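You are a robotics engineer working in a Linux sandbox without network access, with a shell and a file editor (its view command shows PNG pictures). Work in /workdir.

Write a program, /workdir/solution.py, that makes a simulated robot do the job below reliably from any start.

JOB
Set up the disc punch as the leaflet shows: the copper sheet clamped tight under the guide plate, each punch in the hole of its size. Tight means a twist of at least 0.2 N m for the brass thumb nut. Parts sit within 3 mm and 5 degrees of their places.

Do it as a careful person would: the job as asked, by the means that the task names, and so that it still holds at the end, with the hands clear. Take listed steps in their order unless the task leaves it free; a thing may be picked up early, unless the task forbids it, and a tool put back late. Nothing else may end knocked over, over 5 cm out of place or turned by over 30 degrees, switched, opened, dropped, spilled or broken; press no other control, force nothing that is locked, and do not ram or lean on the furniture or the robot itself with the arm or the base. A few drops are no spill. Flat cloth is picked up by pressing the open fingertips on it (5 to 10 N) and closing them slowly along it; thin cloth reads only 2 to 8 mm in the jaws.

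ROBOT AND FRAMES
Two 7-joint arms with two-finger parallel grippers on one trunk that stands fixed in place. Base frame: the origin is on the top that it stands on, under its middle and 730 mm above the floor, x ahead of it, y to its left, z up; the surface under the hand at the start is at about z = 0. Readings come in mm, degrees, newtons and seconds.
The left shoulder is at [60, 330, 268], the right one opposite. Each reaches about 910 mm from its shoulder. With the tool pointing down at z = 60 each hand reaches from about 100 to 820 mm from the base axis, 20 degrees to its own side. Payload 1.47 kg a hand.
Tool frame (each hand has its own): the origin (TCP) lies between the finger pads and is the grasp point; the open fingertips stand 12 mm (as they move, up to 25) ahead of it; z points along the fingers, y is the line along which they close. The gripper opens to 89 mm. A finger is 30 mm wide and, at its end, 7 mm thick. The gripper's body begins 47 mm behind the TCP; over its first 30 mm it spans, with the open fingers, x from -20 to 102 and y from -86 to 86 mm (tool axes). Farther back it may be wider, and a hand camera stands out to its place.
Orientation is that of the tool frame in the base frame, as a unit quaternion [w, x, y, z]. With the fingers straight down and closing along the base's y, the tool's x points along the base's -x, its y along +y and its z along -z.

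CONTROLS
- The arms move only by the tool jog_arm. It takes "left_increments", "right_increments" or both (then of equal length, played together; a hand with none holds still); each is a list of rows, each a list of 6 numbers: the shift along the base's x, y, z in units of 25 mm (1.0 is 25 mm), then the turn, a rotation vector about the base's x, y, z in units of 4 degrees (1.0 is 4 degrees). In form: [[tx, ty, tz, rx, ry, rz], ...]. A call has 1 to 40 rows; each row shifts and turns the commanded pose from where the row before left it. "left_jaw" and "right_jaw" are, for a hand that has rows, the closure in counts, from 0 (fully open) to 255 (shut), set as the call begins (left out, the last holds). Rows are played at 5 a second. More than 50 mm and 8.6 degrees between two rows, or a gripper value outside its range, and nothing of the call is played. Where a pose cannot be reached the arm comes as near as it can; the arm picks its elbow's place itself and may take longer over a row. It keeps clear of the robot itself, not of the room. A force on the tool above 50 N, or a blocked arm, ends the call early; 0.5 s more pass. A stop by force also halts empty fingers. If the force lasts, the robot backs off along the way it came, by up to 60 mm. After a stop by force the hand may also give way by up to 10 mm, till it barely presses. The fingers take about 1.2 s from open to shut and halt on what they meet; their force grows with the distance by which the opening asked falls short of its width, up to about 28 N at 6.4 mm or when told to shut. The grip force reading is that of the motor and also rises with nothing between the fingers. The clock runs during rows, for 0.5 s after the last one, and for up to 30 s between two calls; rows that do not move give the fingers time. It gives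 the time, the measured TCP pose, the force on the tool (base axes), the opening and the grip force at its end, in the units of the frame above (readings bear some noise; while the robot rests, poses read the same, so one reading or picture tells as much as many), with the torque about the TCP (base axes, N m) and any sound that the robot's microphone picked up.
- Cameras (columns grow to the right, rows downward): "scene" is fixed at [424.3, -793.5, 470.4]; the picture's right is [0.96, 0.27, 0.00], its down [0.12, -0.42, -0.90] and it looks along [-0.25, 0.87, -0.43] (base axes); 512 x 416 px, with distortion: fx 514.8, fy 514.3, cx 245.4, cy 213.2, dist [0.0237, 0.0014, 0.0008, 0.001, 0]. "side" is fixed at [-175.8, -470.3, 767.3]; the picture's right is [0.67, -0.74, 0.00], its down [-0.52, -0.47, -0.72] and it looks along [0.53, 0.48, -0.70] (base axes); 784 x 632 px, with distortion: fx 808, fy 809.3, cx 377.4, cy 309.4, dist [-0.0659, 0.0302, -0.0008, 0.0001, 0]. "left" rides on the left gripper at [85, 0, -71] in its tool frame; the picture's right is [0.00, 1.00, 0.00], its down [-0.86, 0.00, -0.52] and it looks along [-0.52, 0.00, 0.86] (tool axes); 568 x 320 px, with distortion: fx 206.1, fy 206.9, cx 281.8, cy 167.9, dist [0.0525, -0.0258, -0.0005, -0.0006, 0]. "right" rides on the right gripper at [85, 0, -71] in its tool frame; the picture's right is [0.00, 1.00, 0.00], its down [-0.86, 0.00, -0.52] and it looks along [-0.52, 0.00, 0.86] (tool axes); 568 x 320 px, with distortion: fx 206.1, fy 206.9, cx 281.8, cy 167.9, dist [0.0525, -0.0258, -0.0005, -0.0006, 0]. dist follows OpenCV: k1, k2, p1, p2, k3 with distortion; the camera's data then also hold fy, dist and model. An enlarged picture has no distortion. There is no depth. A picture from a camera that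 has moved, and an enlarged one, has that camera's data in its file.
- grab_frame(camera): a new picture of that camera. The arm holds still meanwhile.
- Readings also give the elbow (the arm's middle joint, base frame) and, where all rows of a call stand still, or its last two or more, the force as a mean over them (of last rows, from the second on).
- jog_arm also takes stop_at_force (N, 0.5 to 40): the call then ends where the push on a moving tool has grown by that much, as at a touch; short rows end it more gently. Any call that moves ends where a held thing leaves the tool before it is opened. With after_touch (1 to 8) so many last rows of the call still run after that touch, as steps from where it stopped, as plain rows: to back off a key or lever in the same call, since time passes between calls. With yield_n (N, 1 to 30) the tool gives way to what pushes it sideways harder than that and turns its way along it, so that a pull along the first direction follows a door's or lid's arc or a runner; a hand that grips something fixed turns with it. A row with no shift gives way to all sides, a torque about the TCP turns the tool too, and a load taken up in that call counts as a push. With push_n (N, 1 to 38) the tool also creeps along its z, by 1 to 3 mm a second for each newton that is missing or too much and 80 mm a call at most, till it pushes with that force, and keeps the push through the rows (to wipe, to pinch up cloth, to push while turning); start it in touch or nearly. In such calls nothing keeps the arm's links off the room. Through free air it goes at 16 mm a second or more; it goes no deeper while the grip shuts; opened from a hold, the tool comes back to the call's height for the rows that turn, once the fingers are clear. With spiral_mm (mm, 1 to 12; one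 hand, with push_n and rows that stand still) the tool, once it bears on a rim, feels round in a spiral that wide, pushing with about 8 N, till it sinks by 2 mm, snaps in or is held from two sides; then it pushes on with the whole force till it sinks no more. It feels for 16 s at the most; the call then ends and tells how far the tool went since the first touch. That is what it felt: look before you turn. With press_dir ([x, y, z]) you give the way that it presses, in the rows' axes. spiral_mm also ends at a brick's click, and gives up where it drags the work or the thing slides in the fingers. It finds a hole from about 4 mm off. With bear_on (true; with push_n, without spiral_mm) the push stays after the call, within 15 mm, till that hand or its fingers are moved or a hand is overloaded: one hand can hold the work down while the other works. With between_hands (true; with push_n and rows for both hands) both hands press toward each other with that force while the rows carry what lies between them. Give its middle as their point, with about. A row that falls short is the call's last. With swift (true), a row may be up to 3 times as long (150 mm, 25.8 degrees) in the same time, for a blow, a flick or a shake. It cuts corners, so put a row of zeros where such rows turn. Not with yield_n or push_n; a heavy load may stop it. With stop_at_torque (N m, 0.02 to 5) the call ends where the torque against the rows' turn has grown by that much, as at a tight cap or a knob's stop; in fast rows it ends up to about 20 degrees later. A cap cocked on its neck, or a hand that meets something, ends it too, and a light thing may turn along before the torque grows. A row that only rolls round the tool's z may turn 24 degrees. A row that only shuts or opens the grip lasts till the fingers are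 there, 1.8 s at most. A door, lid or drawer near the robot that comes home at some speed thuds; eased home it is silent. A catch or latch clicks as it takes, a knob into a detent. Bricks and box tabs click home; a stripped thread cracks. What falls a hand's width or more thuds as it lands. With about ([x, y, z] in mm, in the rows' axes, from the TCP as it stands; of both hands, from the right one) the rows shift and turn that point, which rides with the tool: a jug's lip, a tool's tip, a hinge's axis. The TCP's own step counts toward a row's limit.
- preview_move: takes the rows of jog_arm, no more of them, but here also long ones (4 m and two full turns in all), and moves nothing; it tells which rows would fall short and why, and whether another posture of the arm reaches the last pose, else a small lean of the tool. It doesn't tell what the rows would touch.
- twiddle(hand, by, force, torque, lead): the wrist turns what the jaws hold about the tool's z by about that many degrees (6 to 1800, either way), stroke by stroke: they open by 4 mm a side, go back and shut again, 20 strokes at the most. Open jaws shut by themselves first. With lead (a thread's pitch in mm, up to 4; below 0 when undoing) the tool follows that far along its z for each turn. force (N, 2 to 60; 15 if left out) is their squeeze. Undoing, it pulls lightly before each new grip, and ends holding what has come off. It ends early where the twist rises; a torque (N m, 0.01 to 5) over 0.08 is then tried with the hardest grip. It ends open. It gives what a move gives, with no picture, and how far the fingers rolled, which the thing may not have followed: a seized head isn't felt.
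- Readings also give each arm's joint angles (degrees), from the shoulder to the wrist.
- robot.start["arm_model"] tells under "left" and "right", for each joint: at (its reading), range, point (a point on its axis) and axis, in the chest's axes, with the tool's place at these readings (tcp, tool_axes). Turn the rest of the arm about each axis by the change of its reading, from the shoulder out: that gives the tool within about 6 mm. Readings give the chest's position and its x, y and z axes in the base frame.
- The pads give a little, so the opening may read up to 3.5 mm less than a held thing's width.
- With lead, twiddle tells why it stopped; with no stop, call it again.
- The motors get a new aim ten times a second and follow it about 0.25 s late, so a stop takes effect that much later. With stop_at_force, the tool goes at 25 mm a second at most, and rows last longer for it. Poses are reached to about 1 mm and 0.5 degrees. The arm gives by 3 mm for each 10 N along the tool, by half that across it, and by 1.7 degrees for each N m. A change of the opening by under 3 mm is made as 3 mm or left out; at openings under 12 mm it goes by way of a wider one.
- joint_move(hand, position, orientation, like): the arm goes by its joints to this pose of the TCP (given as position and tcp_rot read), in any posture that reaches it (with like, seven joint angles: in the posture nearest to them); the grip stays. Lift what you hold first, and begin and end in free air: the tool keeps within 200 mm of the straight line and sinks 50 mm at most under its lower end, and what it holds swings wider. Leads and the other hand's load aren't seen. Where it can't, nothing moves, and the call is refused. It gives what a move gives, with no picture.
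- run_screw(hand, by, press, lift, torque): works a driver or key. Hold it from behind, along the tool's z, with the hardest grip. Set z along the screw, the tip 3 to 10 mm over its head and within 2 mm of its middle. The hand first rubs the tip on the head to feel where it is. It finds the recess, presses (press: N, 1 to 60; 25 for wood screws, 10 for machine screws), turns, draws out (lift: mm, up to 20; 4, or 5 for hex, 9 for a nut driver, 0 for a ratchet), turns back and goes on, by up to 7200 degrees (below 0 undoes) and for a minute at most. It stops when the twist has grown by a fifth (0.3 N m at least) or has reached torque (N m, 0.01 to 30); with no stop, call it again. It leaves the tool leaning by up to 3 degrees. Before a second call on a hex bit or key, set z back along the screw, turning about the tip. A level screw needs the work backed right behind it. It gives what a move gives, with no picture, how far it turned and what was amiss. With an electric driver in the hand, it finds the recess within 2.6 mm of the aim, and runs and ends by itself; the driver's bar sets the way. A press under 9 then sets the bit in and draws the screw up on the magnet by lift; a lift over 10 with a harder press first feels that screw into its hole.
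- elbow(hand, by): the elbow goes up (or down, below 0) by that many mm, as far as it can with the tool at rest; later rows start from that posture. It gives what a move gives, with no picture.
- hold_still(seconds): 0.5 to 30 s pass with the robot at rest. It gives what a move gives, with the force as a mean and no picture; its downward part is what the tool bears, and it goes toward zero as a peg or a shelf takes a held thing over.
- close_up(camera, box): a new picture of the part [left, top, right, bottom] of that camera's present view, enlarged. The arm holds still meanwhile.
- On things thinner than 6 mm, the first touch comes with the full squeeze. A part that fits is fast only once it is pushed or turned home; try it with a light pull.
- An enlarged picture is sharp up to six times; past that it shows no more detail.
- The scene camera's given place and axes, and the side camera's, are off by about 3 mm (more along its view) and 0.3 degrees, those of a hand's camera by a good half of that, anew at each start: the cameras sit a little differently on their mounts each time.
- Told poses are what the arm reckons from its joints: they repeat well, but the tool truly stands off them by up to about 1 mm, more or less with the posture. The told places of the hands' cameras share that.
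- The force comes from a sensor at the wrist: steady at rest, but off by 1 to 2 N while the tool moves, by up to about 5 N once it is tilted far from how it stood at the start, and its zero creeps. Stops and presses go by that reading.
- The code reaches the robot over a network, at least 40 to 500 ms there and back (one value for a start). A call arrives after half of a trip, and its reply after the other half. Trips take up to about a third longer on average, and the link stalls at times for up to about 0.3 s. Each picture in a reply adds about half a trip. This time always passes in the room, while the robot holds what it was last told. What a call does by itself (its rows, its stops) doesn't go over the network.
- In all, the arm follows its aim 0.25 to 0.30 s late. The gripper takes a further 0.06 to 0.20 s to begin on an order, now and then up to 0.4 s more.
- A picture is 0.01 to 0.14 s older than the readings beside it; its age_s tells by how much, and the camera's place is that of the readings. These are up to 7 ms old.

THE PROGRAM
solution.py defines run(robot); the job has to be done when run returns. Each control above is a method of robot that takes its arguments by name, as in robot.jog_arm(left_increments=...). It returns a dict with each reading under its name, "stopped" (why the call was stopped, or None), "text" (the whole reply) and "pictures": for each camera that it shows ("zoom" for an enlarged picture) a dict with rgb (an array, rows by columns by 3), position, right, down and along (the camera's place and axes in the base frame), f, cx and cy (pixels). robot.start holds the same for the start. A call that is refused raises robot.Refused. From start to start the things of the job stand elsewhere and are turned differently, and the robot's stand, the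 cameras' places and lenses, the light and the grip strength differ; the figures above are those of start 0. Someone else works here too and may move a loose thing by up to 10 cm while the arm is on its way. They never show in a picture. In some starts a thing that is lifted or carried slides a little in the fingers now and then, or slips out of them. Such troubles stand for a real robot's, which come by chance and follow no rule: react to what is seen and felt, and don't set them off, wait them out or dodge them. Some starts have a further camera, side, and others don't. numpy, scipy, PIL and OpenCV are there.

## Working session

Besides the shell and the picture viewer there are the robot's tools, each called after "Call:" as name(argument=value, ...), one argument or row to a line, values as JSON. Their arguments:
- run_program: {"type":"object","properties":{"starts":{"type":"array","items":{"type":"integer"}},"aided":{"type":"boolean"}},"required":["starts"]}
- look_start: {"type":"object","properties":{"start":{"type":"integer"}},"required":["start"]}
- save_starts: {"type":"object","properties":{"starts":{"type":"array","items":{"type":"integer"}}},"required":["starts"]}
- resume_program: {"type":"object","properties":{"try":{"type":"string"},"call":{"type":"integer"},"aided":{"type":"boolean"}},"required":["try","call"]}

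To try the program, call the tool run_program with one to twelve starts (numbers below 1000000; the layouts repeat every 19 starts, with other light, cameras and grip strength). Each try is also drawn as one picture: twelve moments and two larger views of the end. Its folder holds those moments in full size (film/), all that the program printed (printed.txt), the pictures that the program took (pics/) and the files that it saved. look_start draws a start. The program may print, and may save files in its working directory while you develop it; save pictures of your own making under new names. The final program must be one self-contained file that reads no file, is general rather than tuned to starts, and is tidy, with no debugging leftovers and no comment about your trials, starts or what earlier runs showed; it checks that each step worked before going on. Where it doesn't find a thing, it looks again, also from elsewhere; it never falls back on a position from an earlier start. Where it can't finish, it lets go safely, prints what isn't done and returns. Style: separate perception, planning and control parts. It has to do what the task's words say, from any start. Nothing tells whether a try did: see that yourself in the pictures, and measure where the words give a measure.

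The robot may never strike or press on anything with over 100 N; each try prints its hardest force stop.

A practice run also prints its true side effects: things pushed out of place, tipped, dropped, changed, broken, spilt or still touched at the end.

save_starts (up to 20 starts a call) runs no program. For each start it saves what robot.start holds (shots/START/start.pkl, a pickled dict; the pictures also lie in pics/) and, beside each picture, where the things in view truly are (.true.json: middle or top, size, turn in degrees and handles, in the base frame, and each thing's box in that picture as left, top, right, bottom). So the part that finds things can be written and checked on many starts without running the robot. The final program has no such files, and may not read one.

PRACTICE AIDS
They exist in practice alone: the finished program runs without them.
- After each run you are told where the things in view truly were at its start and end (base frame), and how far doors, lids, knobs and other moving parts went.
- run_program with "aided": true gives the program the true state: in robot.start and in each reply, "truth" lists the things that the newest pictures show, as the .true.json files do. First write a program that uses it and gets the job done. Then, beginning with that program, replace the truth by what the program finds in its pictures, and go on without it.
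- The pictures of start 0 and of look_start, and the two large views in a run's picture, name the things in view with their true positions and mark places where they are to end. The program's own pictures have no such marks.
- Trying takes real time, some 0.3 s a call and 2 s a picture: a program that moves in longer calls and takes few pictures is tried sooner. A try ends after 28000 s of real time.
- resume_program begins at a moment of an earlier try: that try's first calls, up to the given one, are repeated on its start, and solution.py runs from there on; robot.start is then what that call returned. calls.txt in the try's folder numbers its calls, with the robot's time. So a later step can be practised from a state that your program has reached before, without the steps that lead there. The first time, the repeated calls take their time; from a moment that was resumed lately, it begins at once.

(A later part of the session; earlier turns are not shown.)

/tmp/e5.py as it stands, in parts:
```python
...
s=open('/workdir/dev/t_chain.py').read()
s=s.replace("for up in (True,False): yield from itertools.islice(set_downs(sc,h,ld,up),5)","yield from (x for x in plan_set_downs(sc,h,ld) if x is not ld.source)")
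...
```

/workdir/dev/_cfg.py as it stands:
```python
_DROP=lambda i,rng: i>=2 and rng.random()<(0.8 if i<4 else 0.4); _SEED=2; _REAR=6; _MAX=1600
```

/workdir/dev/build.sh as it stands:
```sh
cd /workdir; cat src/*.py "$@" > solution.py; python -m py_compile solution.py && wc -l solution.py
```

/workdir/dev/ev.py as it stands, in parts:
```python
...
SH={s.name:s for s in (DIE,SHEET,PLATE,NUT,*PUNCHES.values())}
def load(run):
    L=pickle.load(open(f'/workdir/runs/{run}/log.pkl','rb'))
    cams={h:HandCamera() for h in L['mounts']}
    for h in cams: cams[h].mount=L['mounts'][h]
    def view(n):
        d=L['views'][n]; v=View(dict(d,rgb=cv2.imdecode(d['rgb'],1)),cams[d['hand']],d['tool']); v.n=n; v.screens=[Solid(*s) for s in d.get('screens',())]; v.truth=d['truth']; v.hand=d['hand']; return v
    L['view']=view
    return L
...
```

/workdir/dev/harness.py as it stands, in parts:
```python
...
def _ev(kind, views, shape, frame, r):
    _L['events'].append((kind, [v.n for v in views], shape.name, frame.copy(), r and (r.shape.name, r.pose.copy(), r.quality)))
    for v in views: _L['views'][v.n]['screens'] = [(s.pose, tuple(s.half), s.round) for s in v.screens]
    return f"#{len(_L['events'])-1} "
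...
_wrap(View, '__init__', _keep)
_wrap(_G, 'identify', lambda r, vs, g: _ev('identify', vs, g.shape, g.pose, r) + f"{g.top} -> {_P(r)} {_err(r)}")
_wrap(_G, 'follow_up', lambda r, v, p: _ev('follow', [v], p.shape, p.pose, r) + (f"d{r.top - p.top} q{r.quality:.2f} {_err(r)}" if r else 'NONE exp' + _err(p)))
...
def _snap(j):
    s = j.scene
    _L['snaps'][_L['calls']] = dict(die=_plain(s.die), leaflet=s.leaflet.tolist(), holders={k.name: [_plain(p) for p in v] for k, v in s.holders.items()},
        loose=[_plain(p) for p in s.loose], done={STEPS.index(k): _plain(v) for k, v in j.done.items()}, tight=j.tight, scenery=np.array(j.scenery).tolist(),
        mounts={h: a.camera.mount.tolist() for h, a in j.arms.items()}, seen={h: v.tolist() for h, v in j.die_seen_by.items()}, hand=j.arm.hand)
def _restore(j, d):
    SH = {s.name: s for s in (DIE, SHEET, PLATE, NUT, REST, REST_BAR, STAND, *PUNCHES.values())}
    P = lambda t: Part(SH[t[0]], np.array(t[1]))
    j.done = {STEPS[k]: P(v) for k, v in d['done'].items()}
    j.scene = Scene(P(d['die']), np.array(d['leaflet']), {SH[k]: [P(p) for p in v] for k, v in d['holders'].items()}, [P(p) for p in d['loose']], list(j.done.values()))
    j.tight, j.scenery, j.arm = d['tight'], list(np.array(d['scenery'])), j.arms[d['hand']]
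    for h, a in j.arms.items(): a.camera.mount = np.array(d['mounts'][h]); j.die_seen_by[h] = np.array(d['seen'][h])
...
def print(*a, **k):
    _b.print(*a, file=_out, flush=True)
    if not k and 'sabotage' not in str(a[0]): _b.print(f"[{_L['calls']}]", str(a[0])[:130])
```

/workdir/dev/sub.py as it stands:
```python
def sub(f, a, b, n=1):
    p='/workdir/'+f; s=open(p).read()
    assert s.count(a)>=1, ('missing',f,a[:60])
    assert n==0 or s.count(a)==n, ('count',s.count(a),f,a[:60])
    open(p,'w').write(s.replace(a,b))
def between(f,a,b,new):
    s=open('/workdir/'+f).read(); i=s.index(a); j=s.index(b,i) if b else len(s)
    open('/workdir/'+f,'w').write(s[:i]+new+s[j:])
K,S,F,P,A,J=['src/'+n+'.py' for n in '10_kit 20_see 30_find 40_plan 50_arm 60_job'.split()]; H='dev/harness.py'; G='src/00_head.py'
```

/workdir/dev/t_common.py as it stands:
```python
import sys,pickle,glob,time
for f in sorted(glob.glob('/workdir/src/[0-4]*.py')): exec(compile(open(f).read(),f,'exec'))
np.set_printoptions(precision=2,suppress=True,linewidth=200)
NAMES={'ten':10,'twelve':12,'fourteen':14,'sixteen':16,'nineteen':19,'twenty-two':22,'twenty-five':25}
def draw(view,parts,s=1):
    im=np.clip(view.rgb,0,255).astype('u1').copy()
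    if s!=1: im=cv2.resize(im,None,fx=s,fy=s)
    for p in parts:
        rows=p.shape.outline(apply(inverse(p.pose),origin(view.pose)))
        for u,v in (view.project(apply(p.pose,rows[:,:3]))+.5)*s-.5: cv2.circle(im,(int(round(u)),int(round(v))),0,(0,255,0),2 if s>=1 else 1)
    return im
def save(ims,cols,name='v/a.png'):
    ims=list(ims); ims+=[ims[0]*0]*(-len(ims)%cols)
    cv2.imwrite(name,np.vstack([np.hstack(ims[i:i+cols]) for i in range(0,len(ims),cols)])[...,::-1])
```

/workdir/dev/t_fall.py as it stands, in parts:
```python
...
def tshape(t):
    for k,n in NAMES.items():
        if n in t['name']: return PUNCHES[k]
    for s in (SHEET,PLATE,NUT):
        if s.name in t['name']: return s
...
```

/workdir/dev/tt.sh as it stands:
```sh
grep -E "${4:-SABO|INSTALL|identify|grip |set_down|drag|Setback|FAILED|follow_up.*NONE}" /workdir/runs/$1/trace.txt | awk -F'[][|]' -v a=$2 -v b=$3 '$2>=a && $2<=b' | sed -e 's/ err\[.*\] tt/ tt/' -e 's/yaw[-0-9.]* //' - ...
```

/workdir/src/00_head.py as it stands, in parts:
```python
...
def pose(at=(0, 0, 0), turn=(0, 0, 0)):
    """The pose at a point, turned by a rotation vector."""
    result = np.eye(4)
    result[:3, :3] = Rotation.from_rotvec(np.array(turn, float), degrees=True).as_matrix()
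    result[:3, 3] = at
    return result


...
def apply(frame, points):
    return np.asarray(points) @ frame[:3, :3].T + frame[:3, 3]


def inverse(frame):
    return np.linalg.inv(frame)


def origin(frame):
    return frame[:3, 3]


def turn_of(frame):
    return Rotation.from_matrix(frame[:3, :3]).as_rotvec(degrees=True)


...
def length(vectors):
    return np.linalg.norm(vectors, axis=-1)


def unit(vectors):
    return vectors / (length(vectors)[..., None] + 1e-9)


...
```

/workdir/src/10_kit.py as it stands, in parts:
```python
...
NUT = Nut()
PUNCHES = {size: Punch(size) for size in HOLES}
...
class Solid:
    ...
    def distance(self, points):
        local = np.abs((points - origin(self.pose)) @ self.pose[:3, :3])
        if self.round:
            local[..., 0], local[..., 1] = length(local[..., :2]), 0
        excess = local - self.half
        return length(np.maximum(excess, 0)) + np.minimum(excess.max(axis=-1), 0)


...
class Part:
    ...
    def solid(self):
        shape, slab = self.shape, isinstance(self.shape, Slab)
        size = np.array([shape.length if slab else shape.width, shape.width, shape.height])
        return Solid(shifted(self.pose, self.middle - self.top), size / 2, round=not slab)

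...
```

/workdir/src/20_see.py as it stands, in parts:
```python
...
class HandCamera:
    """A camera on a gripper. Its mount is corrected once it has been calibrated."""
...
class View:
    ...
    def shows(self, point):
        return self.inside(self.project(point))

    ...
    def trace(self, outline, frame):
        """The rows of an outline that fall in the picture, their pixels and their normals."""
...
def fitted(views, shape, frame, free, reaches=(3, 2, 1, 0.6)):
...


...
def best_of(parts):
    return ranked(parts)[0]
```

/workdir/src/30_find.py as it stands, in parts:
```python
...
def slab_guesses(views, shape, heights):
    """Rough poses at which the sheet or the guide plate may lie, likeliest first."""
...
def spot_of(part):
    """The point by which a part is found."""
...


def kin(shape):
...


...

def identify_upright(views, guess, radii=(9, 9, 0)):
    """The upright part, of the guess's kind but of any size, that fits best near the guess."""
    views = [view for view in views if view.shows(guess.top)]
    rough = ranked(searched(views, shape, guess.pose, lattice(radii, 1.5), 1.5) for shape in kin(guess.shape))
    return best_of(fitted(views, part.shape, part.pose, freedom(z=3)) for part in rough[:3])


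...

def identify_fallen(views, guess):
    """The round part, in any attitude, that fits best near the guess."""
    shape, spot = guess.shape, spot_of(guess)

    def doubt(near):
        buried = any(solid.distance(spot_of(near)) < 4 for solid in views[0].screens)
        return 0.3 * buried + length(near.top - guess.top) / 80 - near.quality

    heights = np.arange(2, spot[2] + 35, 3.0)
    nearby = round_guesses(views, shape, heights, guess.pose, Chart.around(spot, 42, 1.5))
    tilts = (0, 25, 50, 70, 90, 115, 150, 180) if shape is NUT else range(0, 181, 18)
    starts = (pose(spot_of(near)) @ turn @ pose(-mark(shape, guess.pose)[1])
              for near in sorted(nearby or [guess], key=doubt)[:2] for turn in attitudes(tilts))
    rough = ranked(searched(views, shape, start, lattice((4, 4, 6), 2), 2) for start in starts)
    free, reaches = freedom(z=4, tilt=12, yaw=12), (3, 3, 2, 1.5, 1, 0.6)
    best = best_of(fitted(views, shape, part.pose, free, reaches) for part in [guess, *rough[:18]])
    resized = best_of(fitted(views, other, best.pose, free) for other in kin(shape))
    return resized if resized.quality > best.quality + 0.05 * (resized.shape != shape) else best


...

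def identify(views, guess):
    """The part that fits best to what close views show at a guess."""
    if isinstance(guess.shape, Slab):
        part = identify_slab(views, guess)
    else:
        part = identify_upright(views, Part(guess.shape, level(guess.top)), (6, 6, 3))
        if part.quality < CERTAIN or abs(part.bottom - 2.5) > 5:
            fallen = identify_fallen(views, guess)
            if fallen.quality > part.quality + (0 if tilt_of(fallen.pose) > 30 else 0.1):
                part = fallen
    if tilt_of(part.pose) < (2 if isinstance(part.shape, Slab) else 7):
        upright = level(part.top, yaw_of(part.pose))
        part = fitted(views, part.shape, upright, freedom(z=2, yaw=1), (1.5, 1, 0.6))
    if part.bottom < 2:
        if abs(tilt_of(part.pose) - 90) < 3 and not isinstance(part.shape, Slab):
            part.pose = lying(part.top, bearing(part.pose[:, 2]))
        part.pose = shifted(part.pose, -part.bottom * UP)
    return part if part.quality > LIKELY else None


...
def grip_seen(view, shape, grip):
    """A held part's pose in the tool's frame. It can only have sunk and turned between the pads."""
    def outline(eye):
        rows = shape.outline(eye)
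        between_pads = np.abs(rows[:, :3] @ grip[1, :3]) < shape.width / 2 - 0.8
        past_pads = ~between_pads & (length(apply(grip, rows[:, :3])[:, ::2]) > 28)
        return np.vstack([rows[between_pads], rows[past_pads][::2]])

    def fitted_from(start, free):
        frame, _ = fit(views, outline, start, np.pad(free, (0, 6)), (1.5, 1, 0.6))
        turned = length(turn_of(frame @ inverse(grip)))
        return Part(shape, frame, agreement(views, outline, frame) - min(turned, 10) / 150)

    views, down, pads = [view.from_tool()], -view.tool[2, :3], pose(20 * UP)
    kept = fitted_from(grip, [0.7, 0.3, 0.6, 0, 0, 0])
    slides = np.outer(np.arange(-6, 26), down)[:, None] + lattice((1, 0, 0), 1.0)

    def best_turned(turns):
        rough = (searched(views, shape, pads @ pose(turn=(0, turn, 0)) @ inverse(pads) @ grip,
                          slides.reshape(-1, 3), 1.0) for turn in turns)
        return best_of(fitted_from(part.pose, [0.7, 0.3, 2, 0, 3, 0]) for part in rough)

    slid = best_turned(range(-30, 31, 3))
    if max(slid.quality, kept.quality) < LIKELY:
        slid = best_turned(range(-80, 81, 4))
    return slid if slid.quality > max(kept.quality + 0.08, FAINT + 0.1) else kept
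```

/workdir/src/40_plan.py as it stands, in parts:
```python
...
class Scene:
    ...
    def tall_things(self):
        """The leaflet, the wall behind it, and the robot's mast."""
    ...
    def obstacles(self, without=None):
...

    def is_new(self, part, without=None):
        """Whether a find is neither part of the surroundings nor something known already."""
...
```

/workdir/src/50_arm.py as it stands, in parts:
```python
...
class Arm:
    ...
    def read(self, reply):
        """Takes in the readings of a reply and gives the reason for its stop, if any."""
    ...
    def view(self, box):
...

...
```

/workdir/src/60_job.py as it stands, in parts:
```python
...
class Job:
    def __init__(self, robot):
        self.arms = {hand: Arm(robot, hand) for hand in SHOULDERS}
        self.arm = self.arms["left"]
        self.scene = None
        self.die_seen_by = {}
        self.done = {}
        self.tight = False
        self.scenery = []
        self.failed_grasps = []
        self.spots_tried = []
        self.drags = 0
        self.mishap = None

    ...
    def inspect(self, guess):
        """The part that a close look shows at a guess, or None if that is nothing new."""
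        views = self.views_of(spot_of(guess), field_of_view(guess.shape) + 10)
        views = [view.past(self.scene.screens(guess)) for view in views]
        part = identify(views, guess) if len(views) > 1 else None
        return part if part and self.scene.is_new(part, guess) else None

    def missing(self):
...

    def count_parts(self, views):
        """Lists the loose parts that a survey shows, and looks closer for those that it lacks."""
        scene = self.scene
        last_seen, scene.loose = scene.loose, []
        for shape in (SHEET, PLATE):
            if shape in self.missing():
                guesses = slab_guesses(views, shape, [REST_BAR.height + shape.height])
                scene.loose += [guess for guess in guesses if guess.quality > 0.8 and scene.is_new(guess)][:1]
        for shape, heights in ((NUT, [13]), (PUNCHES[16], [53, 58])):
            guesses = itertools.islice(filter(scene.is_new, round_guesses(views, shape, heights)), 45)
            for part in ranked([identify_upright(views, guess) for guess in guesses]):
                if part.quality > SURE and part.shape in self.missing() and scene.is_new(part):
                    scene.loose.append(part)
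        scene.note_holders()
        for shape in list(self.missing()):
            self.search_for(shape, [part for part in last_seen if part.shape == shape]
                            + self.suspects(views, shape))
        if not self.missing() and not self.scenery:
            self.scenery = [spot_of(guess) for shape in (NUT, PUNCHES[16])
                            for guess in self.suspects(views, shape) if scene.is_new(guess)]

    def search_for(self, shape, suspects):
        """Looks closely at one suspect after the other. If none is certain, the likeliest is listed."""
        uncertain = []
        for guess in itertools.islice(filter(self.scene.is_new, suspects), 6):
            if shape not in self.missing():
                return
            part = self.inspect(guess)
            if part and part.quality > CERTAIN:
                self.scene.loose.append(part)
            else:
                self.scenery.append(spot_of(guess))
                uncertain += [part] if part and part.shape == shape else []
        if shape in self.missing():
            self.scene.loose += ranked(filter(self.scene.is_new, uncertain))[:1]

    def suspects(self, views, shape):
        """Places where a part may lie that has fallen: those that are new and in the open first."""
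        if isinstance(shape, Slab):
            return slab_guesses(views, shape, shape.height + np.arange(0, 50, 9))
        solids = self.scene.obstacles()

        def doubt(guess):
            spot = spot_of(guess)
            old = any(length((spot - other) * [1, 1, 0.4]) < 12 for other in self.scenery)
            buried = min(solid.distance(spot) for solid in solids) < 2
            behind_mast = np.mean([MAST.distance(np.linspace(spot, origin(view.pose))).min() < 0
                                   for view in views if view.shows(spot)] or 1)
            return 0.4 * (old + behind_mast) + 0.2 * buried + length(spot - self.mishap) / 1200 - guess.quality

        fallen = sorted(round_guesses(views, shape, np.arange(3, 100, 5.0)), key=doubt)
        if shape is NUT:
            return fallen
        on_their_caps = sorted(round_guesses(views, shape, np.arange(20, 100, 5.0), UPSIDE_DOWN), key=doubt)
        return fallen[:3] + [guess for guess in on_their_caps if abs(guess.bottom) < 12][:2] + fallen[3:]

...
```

```bash
cd /workdir && cat /tmp/bash_jobs.1000/84140251562d/stdout | tail -5; pgrep -af "t_rank2" | cut -c1-80; cat > dev/t_rank3.py <<'E'
import pickle,glob,numpy as np
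np.set_printoptions(precision=2,suppress=True,linewidth=200)
O=[o for f in sorted(glob.glob('/tmp/rank_*.pkl')) for o in pickle.load(open(f,'rb'))]
O=[o for o in O if any(r['true'] and not r['flip'] for r in o[4])]
def ranks(f):
    out=[]
    for o in O:
        rows=sorted((r for r in o[4] if not r['flip']),key=f); out.append(next(i for i,r in enumerate(rows) if r['true']))
    return out
base=lambda r:.4*r['old']+.2*(r['gap']<2)+r['far']/1200-r['q']
for n,f in dict(now=lambda r:base(r)+.4*r['mast'],known=lambda r:base(r)+.4*r['known'],z=lambda r:base(r)+.4*r['mast']+r['s'][2]/300,both=lambda r:base(r)+.3*r['known']+r['s'][2]/300,z2=lambda r:base(r)+r['s'][2]/200,z3=lambda r:base(r)+r['s'][2]/200+.4*r['mast']).items():
    print(n,len(O),sorted(ranks(f))[-14:])
for o,k in zip(O,ranks(lambda r:base(r)+.4*r['mast'])):
    if k>0: print(o[:3],np.round(o[3]),k,[(r['s'],round(float(r['q']),2),r['old'],round(r['known'],1)) for r in o[4] if r['true']][:2])
E
python dev/t_rank3.py | sed -e 's/np.float64//g; s/array//g' | cut -c1-200 | head -30
```

```text
025_start0 [0, 0, 0, 0]
025_start2 [0, 0, 0, 0, 0, 0, 0, 0, 0, 0, 0, 1, 1, 1, 1, 2, 2, 2, 3, 3, 4, 5, 6, 9, 11, 12, 14, 23]
025_start13 [0]
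025_start18 [0]
034_start24 []
now 64 [1, 1, 2, 3, 3, 3, 3, 4, 7, 9, 10, 20, 21, 25]
known 64 [3, 3, 3, 4, 4, 4, 5, 5, 5, 6, 7, 14, 18, 18]
z 64 [2, 2, 2, 3, 3, 3, 3, 3, 5, 5, 6, 6, 9, 14]
both 64 [1, 1, 2, 2, 2, 2, 2, 3, 3, 5, 5, 5, 9, 14]
z2 64 [3, 3, 3, 4, 4, 4, 4, 5, 5, 6, 6, 7, 7, 13]
z3 64 [3, 3, 3, 3, 4, 4, 4, 5, 5, 6, 6, 7, 7, 13]
('025_start2', 33, '25 mm punch') [389. -75.  13.] 1 [(([385., -50.,  18.]), 0.59, False, (0.0)), (([417.5, -62.5,   3. ]), 0.28, False, (0.0))]
('025_start2', 54, '19 mm punch') [258. -47.  30.] 1 [(([280. , -42.5,  58. ]), 0.34, False, (0.0)), (([257.5, -45. ,  60. ]), 0.23, False, (0.0))]
('025_start2', 67, '19 mm punch') [258. -47.  30.] 7 [(([257.5, -32.5,   3. ]), 0.26, False, (0.0))]
('025_start2', 74, '19 mm punch') [258. -47.  30.] 4 [(([265. , -37.5,  13. ]), 0.26, False, (0.0)), (([282.5, -42.5,   3. ]), 0.18, True, (0.0))]
('025_start2', 82, '19 mm punch') [258. -47.  30.] 1 [(([257.5, -47.5,  60. ]), 0.23, False, (0.0)), (([280., -40.,  53.]), 0.33, False, (0.0))]
('025_start2', 94, '19 mm punch') [258. -47.  30.] 9 [(([257.5, -32.5,   3. ]), 0.25, False, (0.0))]
('025_start2', 94, '16 mm punch') [434. -62.  28.] 1 [(([450. , -57.5,  38. ]), 0.58, False, (1.0)), (([420. , -62.5,   3. ]), 0.35, False, (0.0))]
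('025_start2', 104, '19 mm punch') [258. -47.  30.] 1 [(([257.5, -47.5,  60. ]), 0.24, False, (0.0)), (([280., -40.,  53.]), 0.34, False, (0.0))]
('025_start2', 117, '19 mm punch') [258. -47.  30.] 10 [(([257.5, -32.5,   3. ]), 0.26, False, (0.0))]
('025_start2', 117, '16 mm punch') [434. -62.  28.] 1 [(([450. , -57.5,  38. ]), 0.58, False, (1.0)), (([420. , -62.5,   3. ]), 0.36, False, (0.0))]
('025_start2', 124, '19 mm punch') [258. -47.  30.] 3 [(([265. , -37.5,  13. ]), 0.28, False, (0.0)), (([282.5, -42.5,   3. ]), 0.18, True, (0.0))]
('025_start2', 128, '19 mm punch') [258. -47.  30.] 1 [(([280., -40.,  53.]), 0.33, False, (0.0)), (([257.5, -47.5,  60. ]), 0.23, False, (0.0))]
('025_start2', 137, '19 mm punch') [258. -47.  30.] 3 [(([280. , -42.5,  58. ]), 0.34, False, (0.0))]
('025_start2', 190, '19 mm punch') [258. -47.  30.] 2 [(([280., -40.,  53.]), 0.33, False, (0.0))]
('025_start2', 204, '19 mm punch') [258. -47.  30.] 21 [(([257.5, -32.5,   3. ]), 0.26, False, (0.0))]
('044_start10', 29, 'thumb nut') [394. -87.  47.] 3 [(([397.5, -87.5,  43. ]), 0.42, True, (0.0))]
('044_start14', 24, 'thumb nut') [418.  18.  47.] 3 [(([420. ,  22.5,  28. ]), 0.36, False, (0.0))]
('044_start14', 33, 'thumb nut') [418.  17.  47.] 1 [(([415.,  15.,  43.]), 0.36, False, (0.0))]
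('045_start14', 68, '19 mm punch') [  3. -85.  10.] 1 [(([  12.5, -102.5,    3. ]), 0.34, False, (0.0))]
('045_start14', 110, '19 mm punch') [  3. -85.  10.] 25 [(([  12.5, -102.5,    3. ]), 0.36, False, (0.0))]
('045_start14', 144, '19 mm punch') [  3. -85.  10.] 20 [(([  12.5, -102.5,    3. ]), 0.34, False, (0.0))]
```

```bash
cd /workdir && sh dev/tt.sh 045_start14 1290 1385; python - <<'E'
import pickle,numpy as np
for o in pickle.load(open('/tmp/rank_045_start14.pkl','rb')):
    if o[1]==144 and '12' in o[2]: print(o[3],[(r['s'].tolist(),round(float(r['q']),2),bool(r['true'])) for r in o[4][:5]])
E
E=$(sh dev/tt.sh 045_start14 1345 1385 identify | head -1 | sed 's/.*#\([0-9]*\).*/\1/'); python dev/ev.py 045_start14 0.9 3 b$E
```

```text
[1299] grip True right 12 mm punch [ 380.5 -326.7 61.8] h151 p0 w12.0 f26.7
[1302] SABOTAGE 12 mm punch route 12/21 [ 422.3 -162.3 165.2] h-121 p0
[1349] identify #132 [ 367.5 -147.5 10. ] -> None 
[1358] identify #133 [ 375. -145. 100.] -> None 
[1367] identify #134 [472.5 222.5 -10. ] -> None 
[1379] identify #135 [ 565. -395. -10.] -> None 
[388.0, -157.0, 6.0] [([367.5, -147.5, 3.0], 0.53, True), ([392.5, -127.5, 58.0], 0.4, False), ([390.0, 12.5, 58.0], 0.47, False), ([405.0, -22.5, 50.0], 0.27, False), ([472.5, 222.5, 50.0], 0.34, False)]
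b132 identify [381, 382, 383] 19 mm punch None
```

View /workdir/v/a.png

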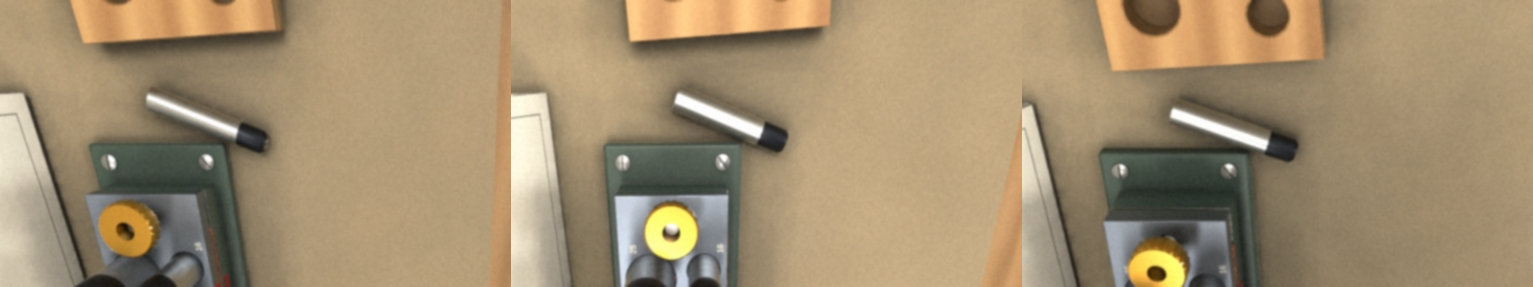

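```bash
cd /workdir && cat > /tmp/e7.py <<'E'
exec(open('/workdir/dev/sub.py').read())
sub(J,'''        self.scenery = []
''','''        self.false_leads = []
''')
sub(J,'''        if not self.missing() and not self.scenery:
            self.scenery = [spot_of(guess) for shape in (NUT, PUNCHES[16])
                            for guess in self.suspects(views, shape) if scene.is_new(guess)]''',
'''        if not self.missing() and not self.false_leads:
            self.false_leads = [(kin(shape), spot_of(guess)) for shape in (NUT, PUNCHES[16])
                                for guess in self.suspects(views, shape) if scene.is_new(guess)]''')
sub(J,'self.scenery.append(spot_of(guess))','self.false_leads.append(([shape], spot_of(guess)))')
between(J,'    def suspects(self','        fallen = sorted(','''    def suspects(self, views, shape):
        """Places where a part may lie that has fallen: those that are new, low and in the open first."""
        if isinstance(shape, Slab):
            return slab_guesses(views, shape, shape.height + np.arange(0, 50, 9))
        scene, solids = self.scene, self.scene.obstacles()
        lookalikes = scene.tall_things() + [part.solid for part in scene.loose + scene.fitted
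                                            if part.shape in kin(shape)]

        def doubt(guess):
            spot = spot_of(guess)
            old = any(shape in shapes and length((spot - other) * [1, 1, 0.4]) < 12
                      for shapes, other in self.false_leads)
            buried = min(solid.distance(spot) for solid in solids) < 2
            return (0.4 * old + 0.2 * buried + 0.3 * share_in_line(views, spot, lookalikes)
                    + spot[2] / 300 + length(spot - self.mishap) / 1200 - guess.quality)

''')
sub(F,'''def identify_upright(''','''def share_in_line(views, spot, solids):
    """The share of the views in which a spot lines up with one of the solids."""
    eyes = [origin(view.pose) for view in views if view.shows(spot)]
    rays = [np.linspace(eye, eye + (spot - eye) * eye[2] / (eye[2] - spot[2]), 100) for eye in eyes]
    return np.mean([any(solid.distance(ray).min() < 2 for solid in solids) for ray in rays] or 1)


def identify_upright(''')
sub(H,"scenery=np.array(j.scenery).tolist()","scenery=[s.tolist() for _, s in j.false_leads]")
sub(H,"j.tight, j.scenery, j.arm = d['tight'], list(np.array(d['scenery'])),","j.tight, j.false_leads, j.arm = d['tight'], [([NUT, *PUNCHES.values()], np.array(s)) for s in d['scenery']],")
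E
python /tmp/e7.py; grep -n scenery src/*.py; sh dev/build.sh && python dev/lint.py; awk 'length>110{print FILENAME": "$0}' src/*.py
```

```text
2000 solution.py
undefined self in top
2001 lines; 0 over 110; longest 110
```

```bash
cd /workdir && echo '_DROP=lambda i,rng: i>=2 and rng.random()<(0.8 if i<4 else 0.4); _SEED=2; _REAR=6; _MAX=1900' > dev/_cfg.py && sh dev/build.sh dev/harness.py dev/_cfg.py dev/sabot.py
```

```text
2155 solution.py
```

Call:
run_program(
  starts=[14,11,2,18],
  aided=true,
)

```text
start 14: the program ran to its end; ended at 3854 s after 1901 calls; force stops 0; side effects: disc punch on the floor; picture: runs/046_start14/film.png
truly, at the start (base frame, mm): copper sheet middle [307.0, 224.0, 17.0], turned -101.0 degrees; guide plate middle [406.0, 206.0, 21.0], turned -101.0 degrees; ten millimetre punch middle [370.0, -251.0, 35.0], turned -87.0 degrees; twelve millimetre punch middle [374.0, -323.0, 35.0], turned -87.0 degrees; fourteen millimetre punch middle [372.0, -287.0, 35.0], turned -87.0 degrees; sixteen millimetre punch middle [516.0, -260.0, 30.0], turned -34.0 degrees; nineteen millimetre punch middle [571.0, -226.0, 30.0], turned -73.0 degrees; twenty-two millimetre punch middle [185.0, -230.0, 30.0], turned 70.0 degrees; twenty-five millimetre punch middle [283.0, -189.0, 30.0], turned 135.0 degrees; brass thumb nut middle [294.0, 46.0, 9.0], turned 150.0 degrees; brass thumb nut middle [299.0, -328.0, 9.0], turned -55.0 degrees; punch leaflet middle [572.0, 42.0, 133.0], turned -89.0 degrees; punch stand middle [395.0, -268.0, 10.0], turned -87.0 degrees; blue t-shirt middle [388.0, -548.0, 27.0], its own corners (two of the hem, then the upper outer ends) [[437.0, -493.0, 39.0], [438.0, -644.0, 6.0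], [292.0, -563.0, 5.0], [420.0, -474.0, 31.0]], the middle of its top edge [433.0, -482.0, 6.0], 25% lying open; plate rest middle [357.0, 215.0, 8.0], turned -101.0 degrees; shirt tray middle [290.0, -556.0, 20.0], turned -90.0 degrees
truly, at the end (base frame, mm): copper sheet middle [419.0, -47.0, 27.0], turned -90.0 degrees; guide plate middle [418.0, -48.0, 33.0], turned -90.0 degrees; ten millimetre punch middle [369.0, -252.0, 35.0], turned -87.0 degrees; twelve millimetre punch middle [226.0, -144.0, 6.0], turned 36.0 degrees; fourteen millimetre punch middle [402.0, -60.0, 57.0], turned -53.0 degrees; sixteen millimetre punch middle [401.0, -88.0, 57.0], turned -156.0 degrees; nineteen millimetre punch middle [-384.0, 66.0, -720.0], turned -125.0 degrees; twenty-two millimetre punch middle [429.0, -45.0, 57.0], turned 121.0 degrees; twenty-five millimetre punch middle [429.0, -84.0, 57.0], turned 177.0 degrees; brass thumb nut middle [418.0, 18.0, 54.0], turned 120.0 degrees; brass thumb nut middle [418.0, -114.0, 54.0], turned -51.0 degrees; shirt tray middle [290.0, -556.0, 20.0], turned -90.0 degrees; purple t-shirt middle [197.0, -565.0, 24.0], its own corners (two of the hem, then the upper outer ends) [[152.0, -543.0, 5.0], [184.0, -547.0, 6.0], [135.0, -534.0, 7.0], [227.0, -619.0, 5.0]], the middle of its top edge [204.0, -496.0, 6.0], 28% lying open; blue t-shirt middle [388.0, -548.0, 27.0], its own corners (two of the hem, then the upper outer ends) [[437.0, -493.0, 39.0], [438.0, -644.0, 6.0], [292.0, -563.0, 5.0], [420.0, -474.0, 31.0]], the middle of its top edge [433.0, -482.0, 6.0], 25% lying open; gold end ball middle [290.0, 542.0, 7.0], turned -90.0 degrees; gold end ball middle [294.0, 484.0, 7.0], turned -90.0 degrees
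[907] GIVEUP the 19 mm punch can't be found
[1493] Setback: the 12 mm punch doesn't show in its place.
   return "fall short" not in self.robot.preview_move(**{f"{self.hand}_increments": rows})["text"]
                               ~~~~~~~~~~~~~~~~~~~~~~~^^^^^^^^^^^^^^^^^^^^^^^^^^^^^^^^^^^^^
  File "solution.py", line 2022, in g
    if _L['calls'] > _G.get('_MAX', 1500): raise RuntimeError('call cap')
                                           ^^^^^^^^^^^^^^^^^^^^^^^^^^^^^^
RuntimeError: call cap

[1901] cpu 734s

start 11: the program ran to its end; ended at 2413 s after 1228 calls; force stops 0; side effects: none; picture: runs/046_start11/film.png
truly, at the start (base frame, mm): copper sheet middle [162.0, 174.0, 17.0], turned -82.0 degrees; guide plate middle [261.0, 188.0, 21.0], turned -82.0 degrees; ten millimetre punch middle [203.0, -285.0, 35.0], turned -85.0 degrees; twelve millimetre punch middle [209.0, -357.0, 35.0], turned -85.0 degrees; fourteen millimetre punch middle [206.0, -321.0, 35.0], turned -85.0 degrees; sixteen millimetre punch middle [344.0, -113.0, 30.0], turned -92.0 degrees; nineteen millimetre punch middle [161.0, -51.0, 30.0], turned -96.0 degrees; twenty-two millimetre punch middle [143.0, -276.0, 30.0], turned -152.0 degrees; twenty-five millimetre punch middle [204.0, -167.0, 30.0], turned -25.0 degrees; brass thumb nut middle [83.0, -131.0, 9.0], turned 167.0 degrees; brass thumb nut middle [346.0, -336.0, 9.0], turned -13.0 degrees; punch leaflet middle [482.0, -48.0, 133.0], turned -90.0 degrees; blue t-shirt middle [238.0, -548.0, 27.0], its own corners (two of the hem, then the upper outer ends) [[286.0, -493.0, 39.0], [288.0, -644.0, 6.0], [142.0, -563.0, 5.0], [269.0, -474.0, 31.0]], the middle of its top edge [283.0, -482.0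, 6.0], 25% lying open; shirt tray middle [140.0, -556.0, 20.0], turned -90.0 degrees; plate rest middle [211.0, 181.0, 8.0], turned -82.0 degrees; punch stand middle [228.0, -301.0, 10.0], turned -85.0 degrees
truly, at the end (base frame, mm): copper sheet middle [268.0, -48.0, 27.0], turned -90.0 degrees; guide plate middle [268.0, -48.0, 33.0], turned -90.0 degrees; ten millimetre punch middle [252.0, -7.0, 57.0], turned 46.0 degrees; twelve millimetre punch middle [252.0, -33.0, 57.0], turned 84.0 degrees; fourteen millimetre punch middle [252.0, -60.0, 57.0], turned -14.0 degrees; sixteen millimetre punch middle [252.0, -88.0, 57.0], turned -42.0 degrees; nineteen millimetre punch middle [280.0, -11.0, 57.0], turned -62.0 degrees; twenty-two millimetre punch middle [280.0, -45.0, 57.0], turned 173.0 degrees; twenty-five millimetre punch middle [280.0, -85.0, 57.0], turned -66.0 degrees; brass thumb nut middle [268.0, 17.0, 54.0], turned -105.0 degrees; brass thumb nut middle [268.0, -114.0, 54.0], turned -6.0 degrees; blue t-shirt middle [238.0, -548.0, 27.0], its own corners (two of the hem, then the upper outer ends) [[286.0, -493.0, 39.0], [288.0, -644.0, 6.0], [142.0, -563.0, 5.0], [269.0, -474.0, 31.0]], the middle of its top edge [283.0, -482.0, 6.0], 25% lying open; pendant bar middle [293.0, 688.0, 53.0], turned -90.0 degrees; pendant leaflet middle [482.0, 546.0, 133.0], turned -90.0 degrees; shirt tray middle [140.0, -556.0, 20.0], turned -90.0 degrees; pendant bar middle [293.0, 736.0, 53.0], turned -90.0 degrees
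[285] Setback: the thumb nut is no longer where it was.
[1224] The disc punch is set up.
[1228] cpu 327s

start 2: the program ran to its end; ended at 4427 s after 1901 calls; force stops 0; side effects: disc punch on the floor; picture: runs/046_start2/film.png
truly, at the start (base frame, mm): copper sheet middle [275.0, 139.0, 17.0], turned -101.0 degrees; guide plate middle [373.0, 120.0, 21.0], turned -101.0 degrees; ten millimetre punch middle [230.0, -246.0, 35.0], turned -88.0 degrees; twelve millimetre punch middle [232.0, -318.0, 35.0], turned -88.0 degrees; fourteen millimetre punch middle [231.0, -282.0, 35.0], turned -88.0 degrees; sixteen millimetre punch middle [391.0, -69.0, 30.0], turned -53.0 degrees; nineteen millimetre punch middle [104.0, -183.0, 30.0], turned 70.0 degrees; twenty-two millimetre punch middle [202.0, -60.0, 30.0], turned -33.0 degrees; twenty-five millimetre punch middle [387.0, -118.0, 30.0], turned 84.0 degrees; brass thumb nut middle [395.0, -261.0, 9.0], turned -96.0 degrees; brass thumb nut middle [71.0, 73.0, 9.0], turned 17.0 degrees; punch leaflet middle [532.0, -48.0, 133.0], turned -90.0 degrees; plate rest middle [324.0, 130.0, 8.0], turned -101.0 degrees; blue t-shirt middle [288.0, -548.0, 27.0], its own corners (two of the hem, then the upper outer ends) [[337.0, -493.0, 39.0], [338.0, -644.0, 6.0], [192.0, -563.0, 5.0], [320.0, -474.0, 31.0]], the middle of its top edge [333.0, -482.0, 6.0], 25% lying open; punch stand middle [254.0, -263.0, 10.0], turned -88.0 degrees; shirt tray middle [190.0, -556.0, 20.0], turned -90.0 degrees
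truly, at the end (base frame, mm): copper sheet middle [319.0, -48.0, 27.0], turned -90.0 degrees; guide plate middle [318.0, -48.0, 33.0], turned -90.0 degrees; ten millimetre punch middle [230.0, -246.0, 35.0], turned -88.0 degrees; twelve millimetre punch middle [232.0, -318.0, 35.0], turned -88.0 degrees; fourteen millimetre punch middle [232.0, -283.0, 35.0], turned -86.0 degrees; sixteen millimetre punch middle [302.0, -89.0, 57.0], turned -48.0 degrees; nineteen millimetre punch middle [-486.0, 142.0, -720.0], turned -104.0 degrees; twenty-two millimetre punch middle [330.0, -45.0, 57.0], turned -50.0 degrees; twenty-five millimetre punch middle [330.0, -84.0, 57.0], turned 123.0 degrees; brass thumb nut middle [426.0, -93.0, 15.0], turned 157.0 degrees; brass thumb nut middle [318.0, 18.0, 54.0], turned -121.0 degrees; blue t-shirt middle [288.0, -548.0, 27.0], its own corners (two of the hem, then the upper outer ends) [[337.0, -493.0, 39.0], [338.0, -644.0, 6.0], [192.0, -563.0, 5.0], [320.0, -474.0, 31.0]], the middle of its top edge [333.0, -482.0, 6.0], 25% lying open; shirt tray middle [190.0, -556.0, 20.0], turned -90.0 degrees; gold end ball middle [194.0, 484.0, 7.0], turned -90.0 degrees; purple t-shirt middle [97.0, -565.0, 24.0], its own corners (two of the hem, then the upper outer ends) [[52.0, -543.0, 5.0], [84.0, -547.0, 6.0], [35.0, -534.0, 7.0], [127.0, -619.0, 5.0]], the middle of its top edge [104.0, -496.0, 6.0], 28% lying open; cream round bead middle [267.0, 414.0, 9.0], turned -90.0 degrees
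[148] Setback: the thumb nut is no longer where it was.
[431] Setback: the thumb nut left the fingers.
[526] GIVEUP neither hand can get at the thumb nut
[1644] GIVEUP the 19 mm punch can't be found
[1702] Setback: the 14 mm punch left the fingers.
, in move
    stop = self.jog(poses, **options)
  File "solution.py", line 1384, in jog
    stop = self.read(self.robot.jog_arm(**options))
                     ~~~~~~~~~~~~~~~~~~^^^^^^^^^^^
  File "solution.py", line 2022, in g
    if _L['calls'] > _G.get('_MAX', 1500): raise RuntimeError('call cap')
                                           ^^^^^^^^^^^^^^^^^^^^^^^^^^^^^^
RuntimeError: call cap

[1901] cpu 962s

start 18: the program ran to its end; ended at 3913 s after 1852 calls; force stops 0; side effects: disc punch on the floor; die nut on the floor; picture: runs/046_start18/film.png
truly, at the start (base frame, mm): copper sheet middle [335.0, 125.0, 17.0], turned -94.0 degrees; guide plate middle [434.0, 117.0, 21.0], turned -94.0 degrees; ten millimetre punch middle [313.0, -216.0, 35.0], turned -102.0 degrees; twelve millimetre punch middle [299.0, -286.0, 35.0], turned -102.0 degrees; fourteen millimetre punch middle [306.0, -251.0, 35.0], turned -102.0 degrees; sixteen millimetre punch middle [205.0, -341.0, 30.0], turned -39.0 degrees; nineteen millimetre punch middle [498.0, -364.0, 30.0], turned -112.0 degrees; twenty-two millimetre punch middle [556.0, -335.0, 30.0], turned -67.0 degrees; twenty-five millimetre punch middle [369.0, -75.0, 30.0], turned 113.0 degrees; brass thumb nut middle [273.0, -45.0, 9.0], turned 20.0 degrees; brass thumb nut middle [134.0, 22.0, 9.0], turned -59.0 degrees; punch leaflet middle [609.0, 1.0, 133.0], turned -97.0 degrees; plate rest middle [385.0, 121.0, 8.0], turned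 -94.0 degrees; punch stand middle [333.0, -238.0, 10.0], turned -102.0 degrees; blue t-shirt middle [388.0, -548.0, 27.0], its own corners (two of the hem, then the upper outer ends) [[437.0, -493.0, 39.0], [438.0, -644.0, 6.0], [292.0, -563.0, 5.0], [420.0, -474.0, 31.0]], the middle of its top edge [433.0, -482.0, 6.0], 25% lying open; green round bead middle [363.0, 352.0, 8.0], turned -90.0 degrees
truly, at the end (base frame, mm): copper sheet middle [419.0, -47.0, 27.0], turned -90.0 degrees; guide plate middle [418.0, -48.0, 33.0], turned -90.0 degrees; ten millimetre punch middle [402.0, -7.0, 57.0], turned -36.0 degrees; twelve millimetre punch middle [402.0, -33.0, 57.0], turned -22.0 degrees; fourteen millimetre punch middle [402.0, -60.0, 57.0], turned 151.0 degrees; sixteen millimetre punch middle [402.0, -88.0, 57.0], turned -13.0 degrees; nineteen millimetre punch middle [-58.0, -187.0, -720.0], turned 72.0 degrees; twenty-two millimetre punch middle [429.0, -45.0, 57.0], turned 25.0 degrees; twenty-five millimetre punch middle [430.0, -84.0, 57.0], turned -169.0 degrees; brass thumb nut middle [-678.0, -719.0, -717.0], turned -133.0 degrees; brass thumb nut middle [418.0, 18.0, 54.0], turned -28.0 degrees; purple t-shirt middle [197.0, -565.0, 24.0], its own corners (two of the hem, then the upper outer ends) [[152.0, -543.0, 5.0], [184.0, -547.0, 6.0], [135.0, -534.0, 7.0], [227.0, -619.0, 5.0]], the middle of its top edge [204.0, -496.0, 6.0], 28% lying open; shirt tray middle [290.0, -556.0, 20.0], turned -90.0 degrees; gold end ball middle [290.0, 542.0, 7.0], turned -90.0 degrees; blue t-shirt middle [388.0, -548.0, 27.0], its own corners (two of the hem, then the upper outer ends) [[437.0, -493.0, 39.0], [438.0, -644.0, 6.0], [292.0, -563.0, 5.0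], [420.0, -474.0, 31.0]], the middle of its top edge [433.0, -482.0, 6.0], 25% lying open; gold end ball middle [294.0, 484.0, 7.0], turned -90.0 degrees
[627] GIVEUP the thumb nut can't be found
[1527] GIVEUP the 19 mm punch can't be found
[1848] The disc punch is set up.
[1852] cpu 507s
```

```bash
cd /workdir && sh dev/tt.sh 046_start2 330 530 "SABO|INSTALL|identify|grip|set_down|drag|Setback|FAILED|lower_into|touch" | head -24; echo; sh dev/tt.sh 046_start14 1440 1900 "SABO|INSTALL|identify.*punch|grip|set_down|drag|Setback|FAILED|lower_into|seen_again|touch|jog_arm" | head -24
```

```text
[332] identify #28 [ 395.3 -259.2 15.3] -> thumb nut [ 395.6 -259.5 17. ] tilt0.0 q0.81 ttilt0
[342] grip True right thumb nut [ 395.1 -259.8 27.5] h147 p-0 w26.0 f28.2
[345] SABOTAGE thumb nut route 1/12 [ 395.5 -259.3 95.9] h147 p-0
[393] INSTALL thumb nut
[406] identify #34 [ 375.2 -293.6 14.3] -> thumb nut [ 375.7 -294. 0.4] tilt178.4 q0.70 ttilt180
[417] grip False right thumb nut [ 384.2 -306. 32.9] h126 p-35 w31.6 f0.0
[417] take_hold FAILED right [ 383. -303.9 31.7] h127 p-35 at [ 384.2 -306. 32.9] h126 p-35
[428] grip True right thumb nut [ 379.7 -307.1 31.2] h112 p-35 w25.2 f27.7
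[477] identify #37 [430. -90. 7.] -> thumb nut [433.3 -90.4 8.8] tilt137.2 q0.58 ttilt135
[487] identify #38 [267.5 340. 37. ] -> None 
[497] INSTALL thumb nut
[506] identify #43 [433.3 -90.4 8.8] -> thumb nut [433.8 -90.2 8.8] tilt137.6 q0.59 ttilt135
[515] touch gap 4.2 [-0.3, -0.5, 0.7] was [-0.3, -0.4, -0.1] stopped in row 16 (rig
[517] drag thumb nut [ 424.7 -124. 8.8] tilt137.6 q0.59 [ 414.3 -138. 92.1] h75 p-35
[526] identify #44 [ 424.7 -124. 8.8] -> thumb nut [430.6 -91.8 7.5] tilt144.8 q0.60 ttilt141
[528] INSTALL 25 mm punch

[1452] INSTALL 12 mm punch
[1461] identify #151 [ 420.4 -189.7 35.9] -> 12 mm punch [ 422.7 -202.4 32.3] tilt63.3 q0.71 ttilt64
[1472] grip True right 12 mm punch [ 423.4 -201.4 54.9] h95 p-25 w12.0 f26.9
[1476] grip_seen #153 [10. 0. 21.3] d[ 2.6 -0.1 -8. ] turn13.8 q0.43 ttilt1
[1479] grip_seen #154 [12.6 0. 13.3] d[ 1.3 -0.1 -3.2] turn4.3 q0.58 ttilt14
[1482] grip_seen #155 [13.9 0. 10.1] d[ 0.2 -0.1 -2.1] turn5.1 q0.53 ttilt18
[1485] grip_seen #156 [14.1 0. 8.1] d[-2.4 -0.1 1.4] turn6.3 q0.50 ttilt24
[1490] lower_into_seat True [391.8 -24.1 89.3] h135 p9 off[-0.9 -0.3 -4.8]
[1493] seen_again #158 NONE experr[176.1 110.7 51. ] ttilt90
[1600] identify #165 [ 240. -162.5 10. ] -> 12 mm punch [ 242.8 -169.1 6. ] tilt90.0 q0.54 ttilt90
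[1618] identify #167 [ 217.5 -130. 10. ] -> 12 mm punch [ 242.5 -169. 6. ] tilt90.0 q0.54 ttilt90
[1659] INSTALL 12 mm punch
[1668] identify #180 [ 242.5 -169. 6. ] -> 10 mm punch [ 243.9 -168.7 5. ] tilt90.0 q0.64 ttilt0
[1792] identify #188 [ 240. -162.5 10. ] -> 10 mm punch [ 243.8 -169. 5. ] tilt90.0 q0.66 ttilt0
[1885] identify #194 [ 240. -162.5 10. ] -> 10 mm punch [ 242.5 -169. 5. ] tilt90.0 q0.47 ttilt0
```

```bash
cd /workdir && python dev/ev.py 046_start14 0.9 3 b153 153 b156 b180
```

```text
b153 grip [412] 12 mm punch 0.43
153 grip [412] 12 mm punch 0.43
b156 grip [415] 12 mm punch 0.5
b180 identify [468, 469, 470] 12 mm punch 0.64
```

View /workdir/v/a.png

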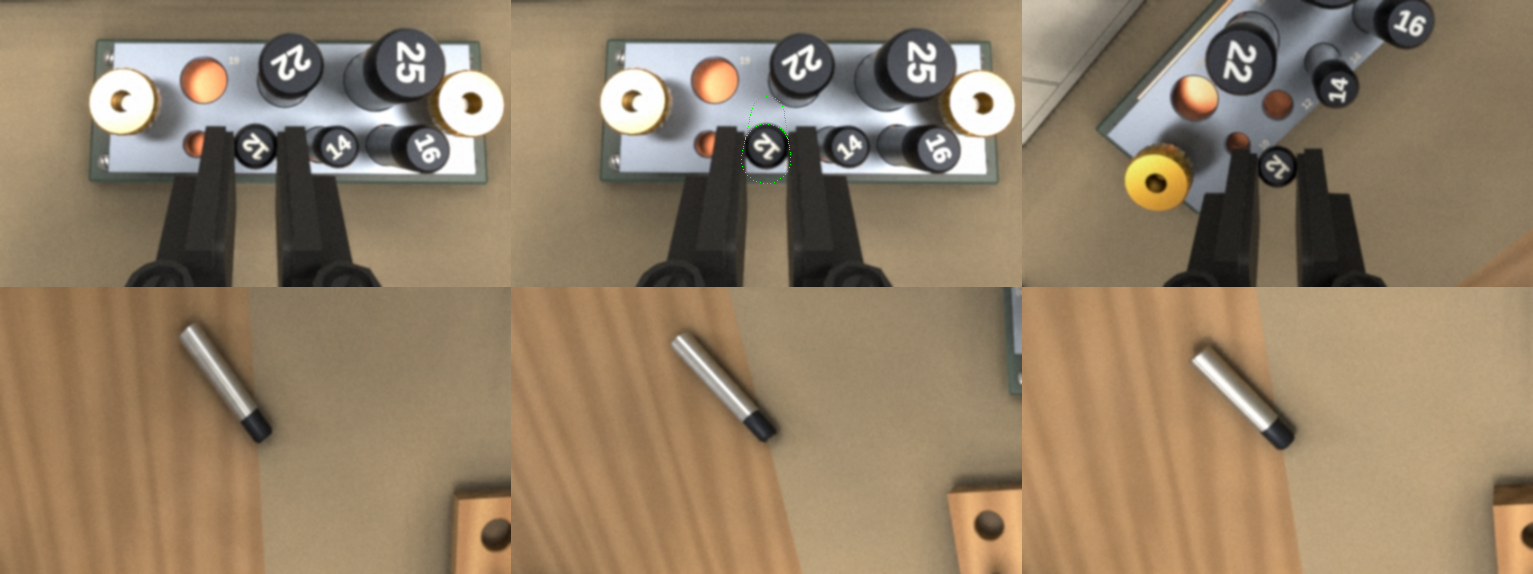

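```bash
cd /workdir && cat > /tmp/e8.py <<'E'
exec(open('/workdir/dev/sub.py').read())
sub(F,'''    kept = fitted_from(grip, [0.7, 0.3, 0.6, 0, 0, 0])
''','''    kept = fitted_from(grip, [0.7, 0.3, 0.6, 0, 0, 0])
    if len(views[0].trace(outline, kept.pose)[0]) < 25:  # seen end on, it has little outline to score with
        kept.quality *= 2.5
''')
sub(F,'''def identify_fallen(views, guess):
    """The round part, in any attitude, that fits best near the guess."""''','''def identify_fallen(views, guess, shapes):
    """That one of the round shapes, in any attitude, that fits best near the guess."""''')
sub(F,'''    resized = best_of(fitted(views, other, best.pose, free) for other in kin(shape))
    return resized if resized.quality > best.quality + 0.05 * (resized.shape != shape) else best
''','''    return best_of(fitted(views, other, best.pose, free) for other in kin(shape) if other in shapes)
''')
sub(F,'''def identify(views, guess):
    """The part that fits best to what close views show at a guess."""''','''def identify(views, guess, missing):
    """The part that fits best to close views of a guess. Only that or a missing shape can have fallen."""''')
sub(F,'identify_fallen(views, guess)\n','identify_fallen(views, guess, [guess.shape, *missing])\n')
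sub(J,'identify(views, guess) if','identify(views, guess, self.missing()) if')
sub(H,"lambda r, vs, g: _ev('identify'","lambda r, vs, g, m: _ev('identify'")
E
python /tmp/e8.py; cat > dev/t_x.py <<'E'
exec(open('/workdir/dev/t_fall.py').read().split("\nif __name__")[0])
n=0
for run in sys.argv[1:]:
    run=run.split('/')[-1]
    try: L=load(run)
    except Exception: continue
    for e,(kind,ns,name,frame,res) in enumerate(L['events']):
        if kind!='grip' or 'punch' not in name: continue
        eye=apply(inverse(frame),origin(HandCamera.NOMINAL)); ang=np.degrees(np.arccos(unit(eye)[2])); n+=1
        if ang>22: continue
        v=L['view'](ns[0]); p=grip_seen(v,SH[name],frame); m=Part(p.shape,v.tool@p.pose).middle
        ts=[t for t in v.truth or [] if 'centre' in t and tshape(t)==p.shape]
        print(run[:3]+run[9:],e,name[:2],f"a{ang:.0f} q{p.quality:.2f}/{res[2]:.2f} turn{turn_of(p.pose@inverse(frame))[1]:.0f}",f"err{length(m-ts[0]['centre']):.1f}" if ts else '',end=' | ')
print(n)
E
python dev/t_x.py runs/046_* runs/045_* runs/044_* runs/03[3-6]_*
```

```text
04611 62 25 a17 q0.85/0.85 turn0 err1.7 | 04614 153 12 a1 q0.62/0.43 turn0 err1.1 | 04614 154 12 a16 q0.58/0.58 turn4 err13.7 | 04614 155 12 a21 q0.53/0.53 turn5 err16.2 | 04511 110 19 a17 q0.91/0.91 turn-0 err2.3 | 04511 132 16 a18 q0.80/0.80 turn-0 err1.9 | 04514 122 16 a18 q0.68/0.68 turn0 err1.8 | 0454 72 19 a17 q0.94/0.94 turn0 err1.6 | 0454 94 16 a17 q0.79/0.79 turn-7 err7.5 | 0454 121 16 a18 q0.81/0.81 turn1 err3.1 | 0454 122 16 a16 q0.83/0.83 turn0 err2.6 | 04410 117 10 a21 q0.59/0.59 turn3 err1.1 | 04410 118 10 a17 q0.62/0.62 turn0 err1.7 | 04414 64 25 a17 q0.78/0.78 turn-0 err1.5 | 0444 88 19 a16 q0.89/0.89 turn-0 err1.7 | 98
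```

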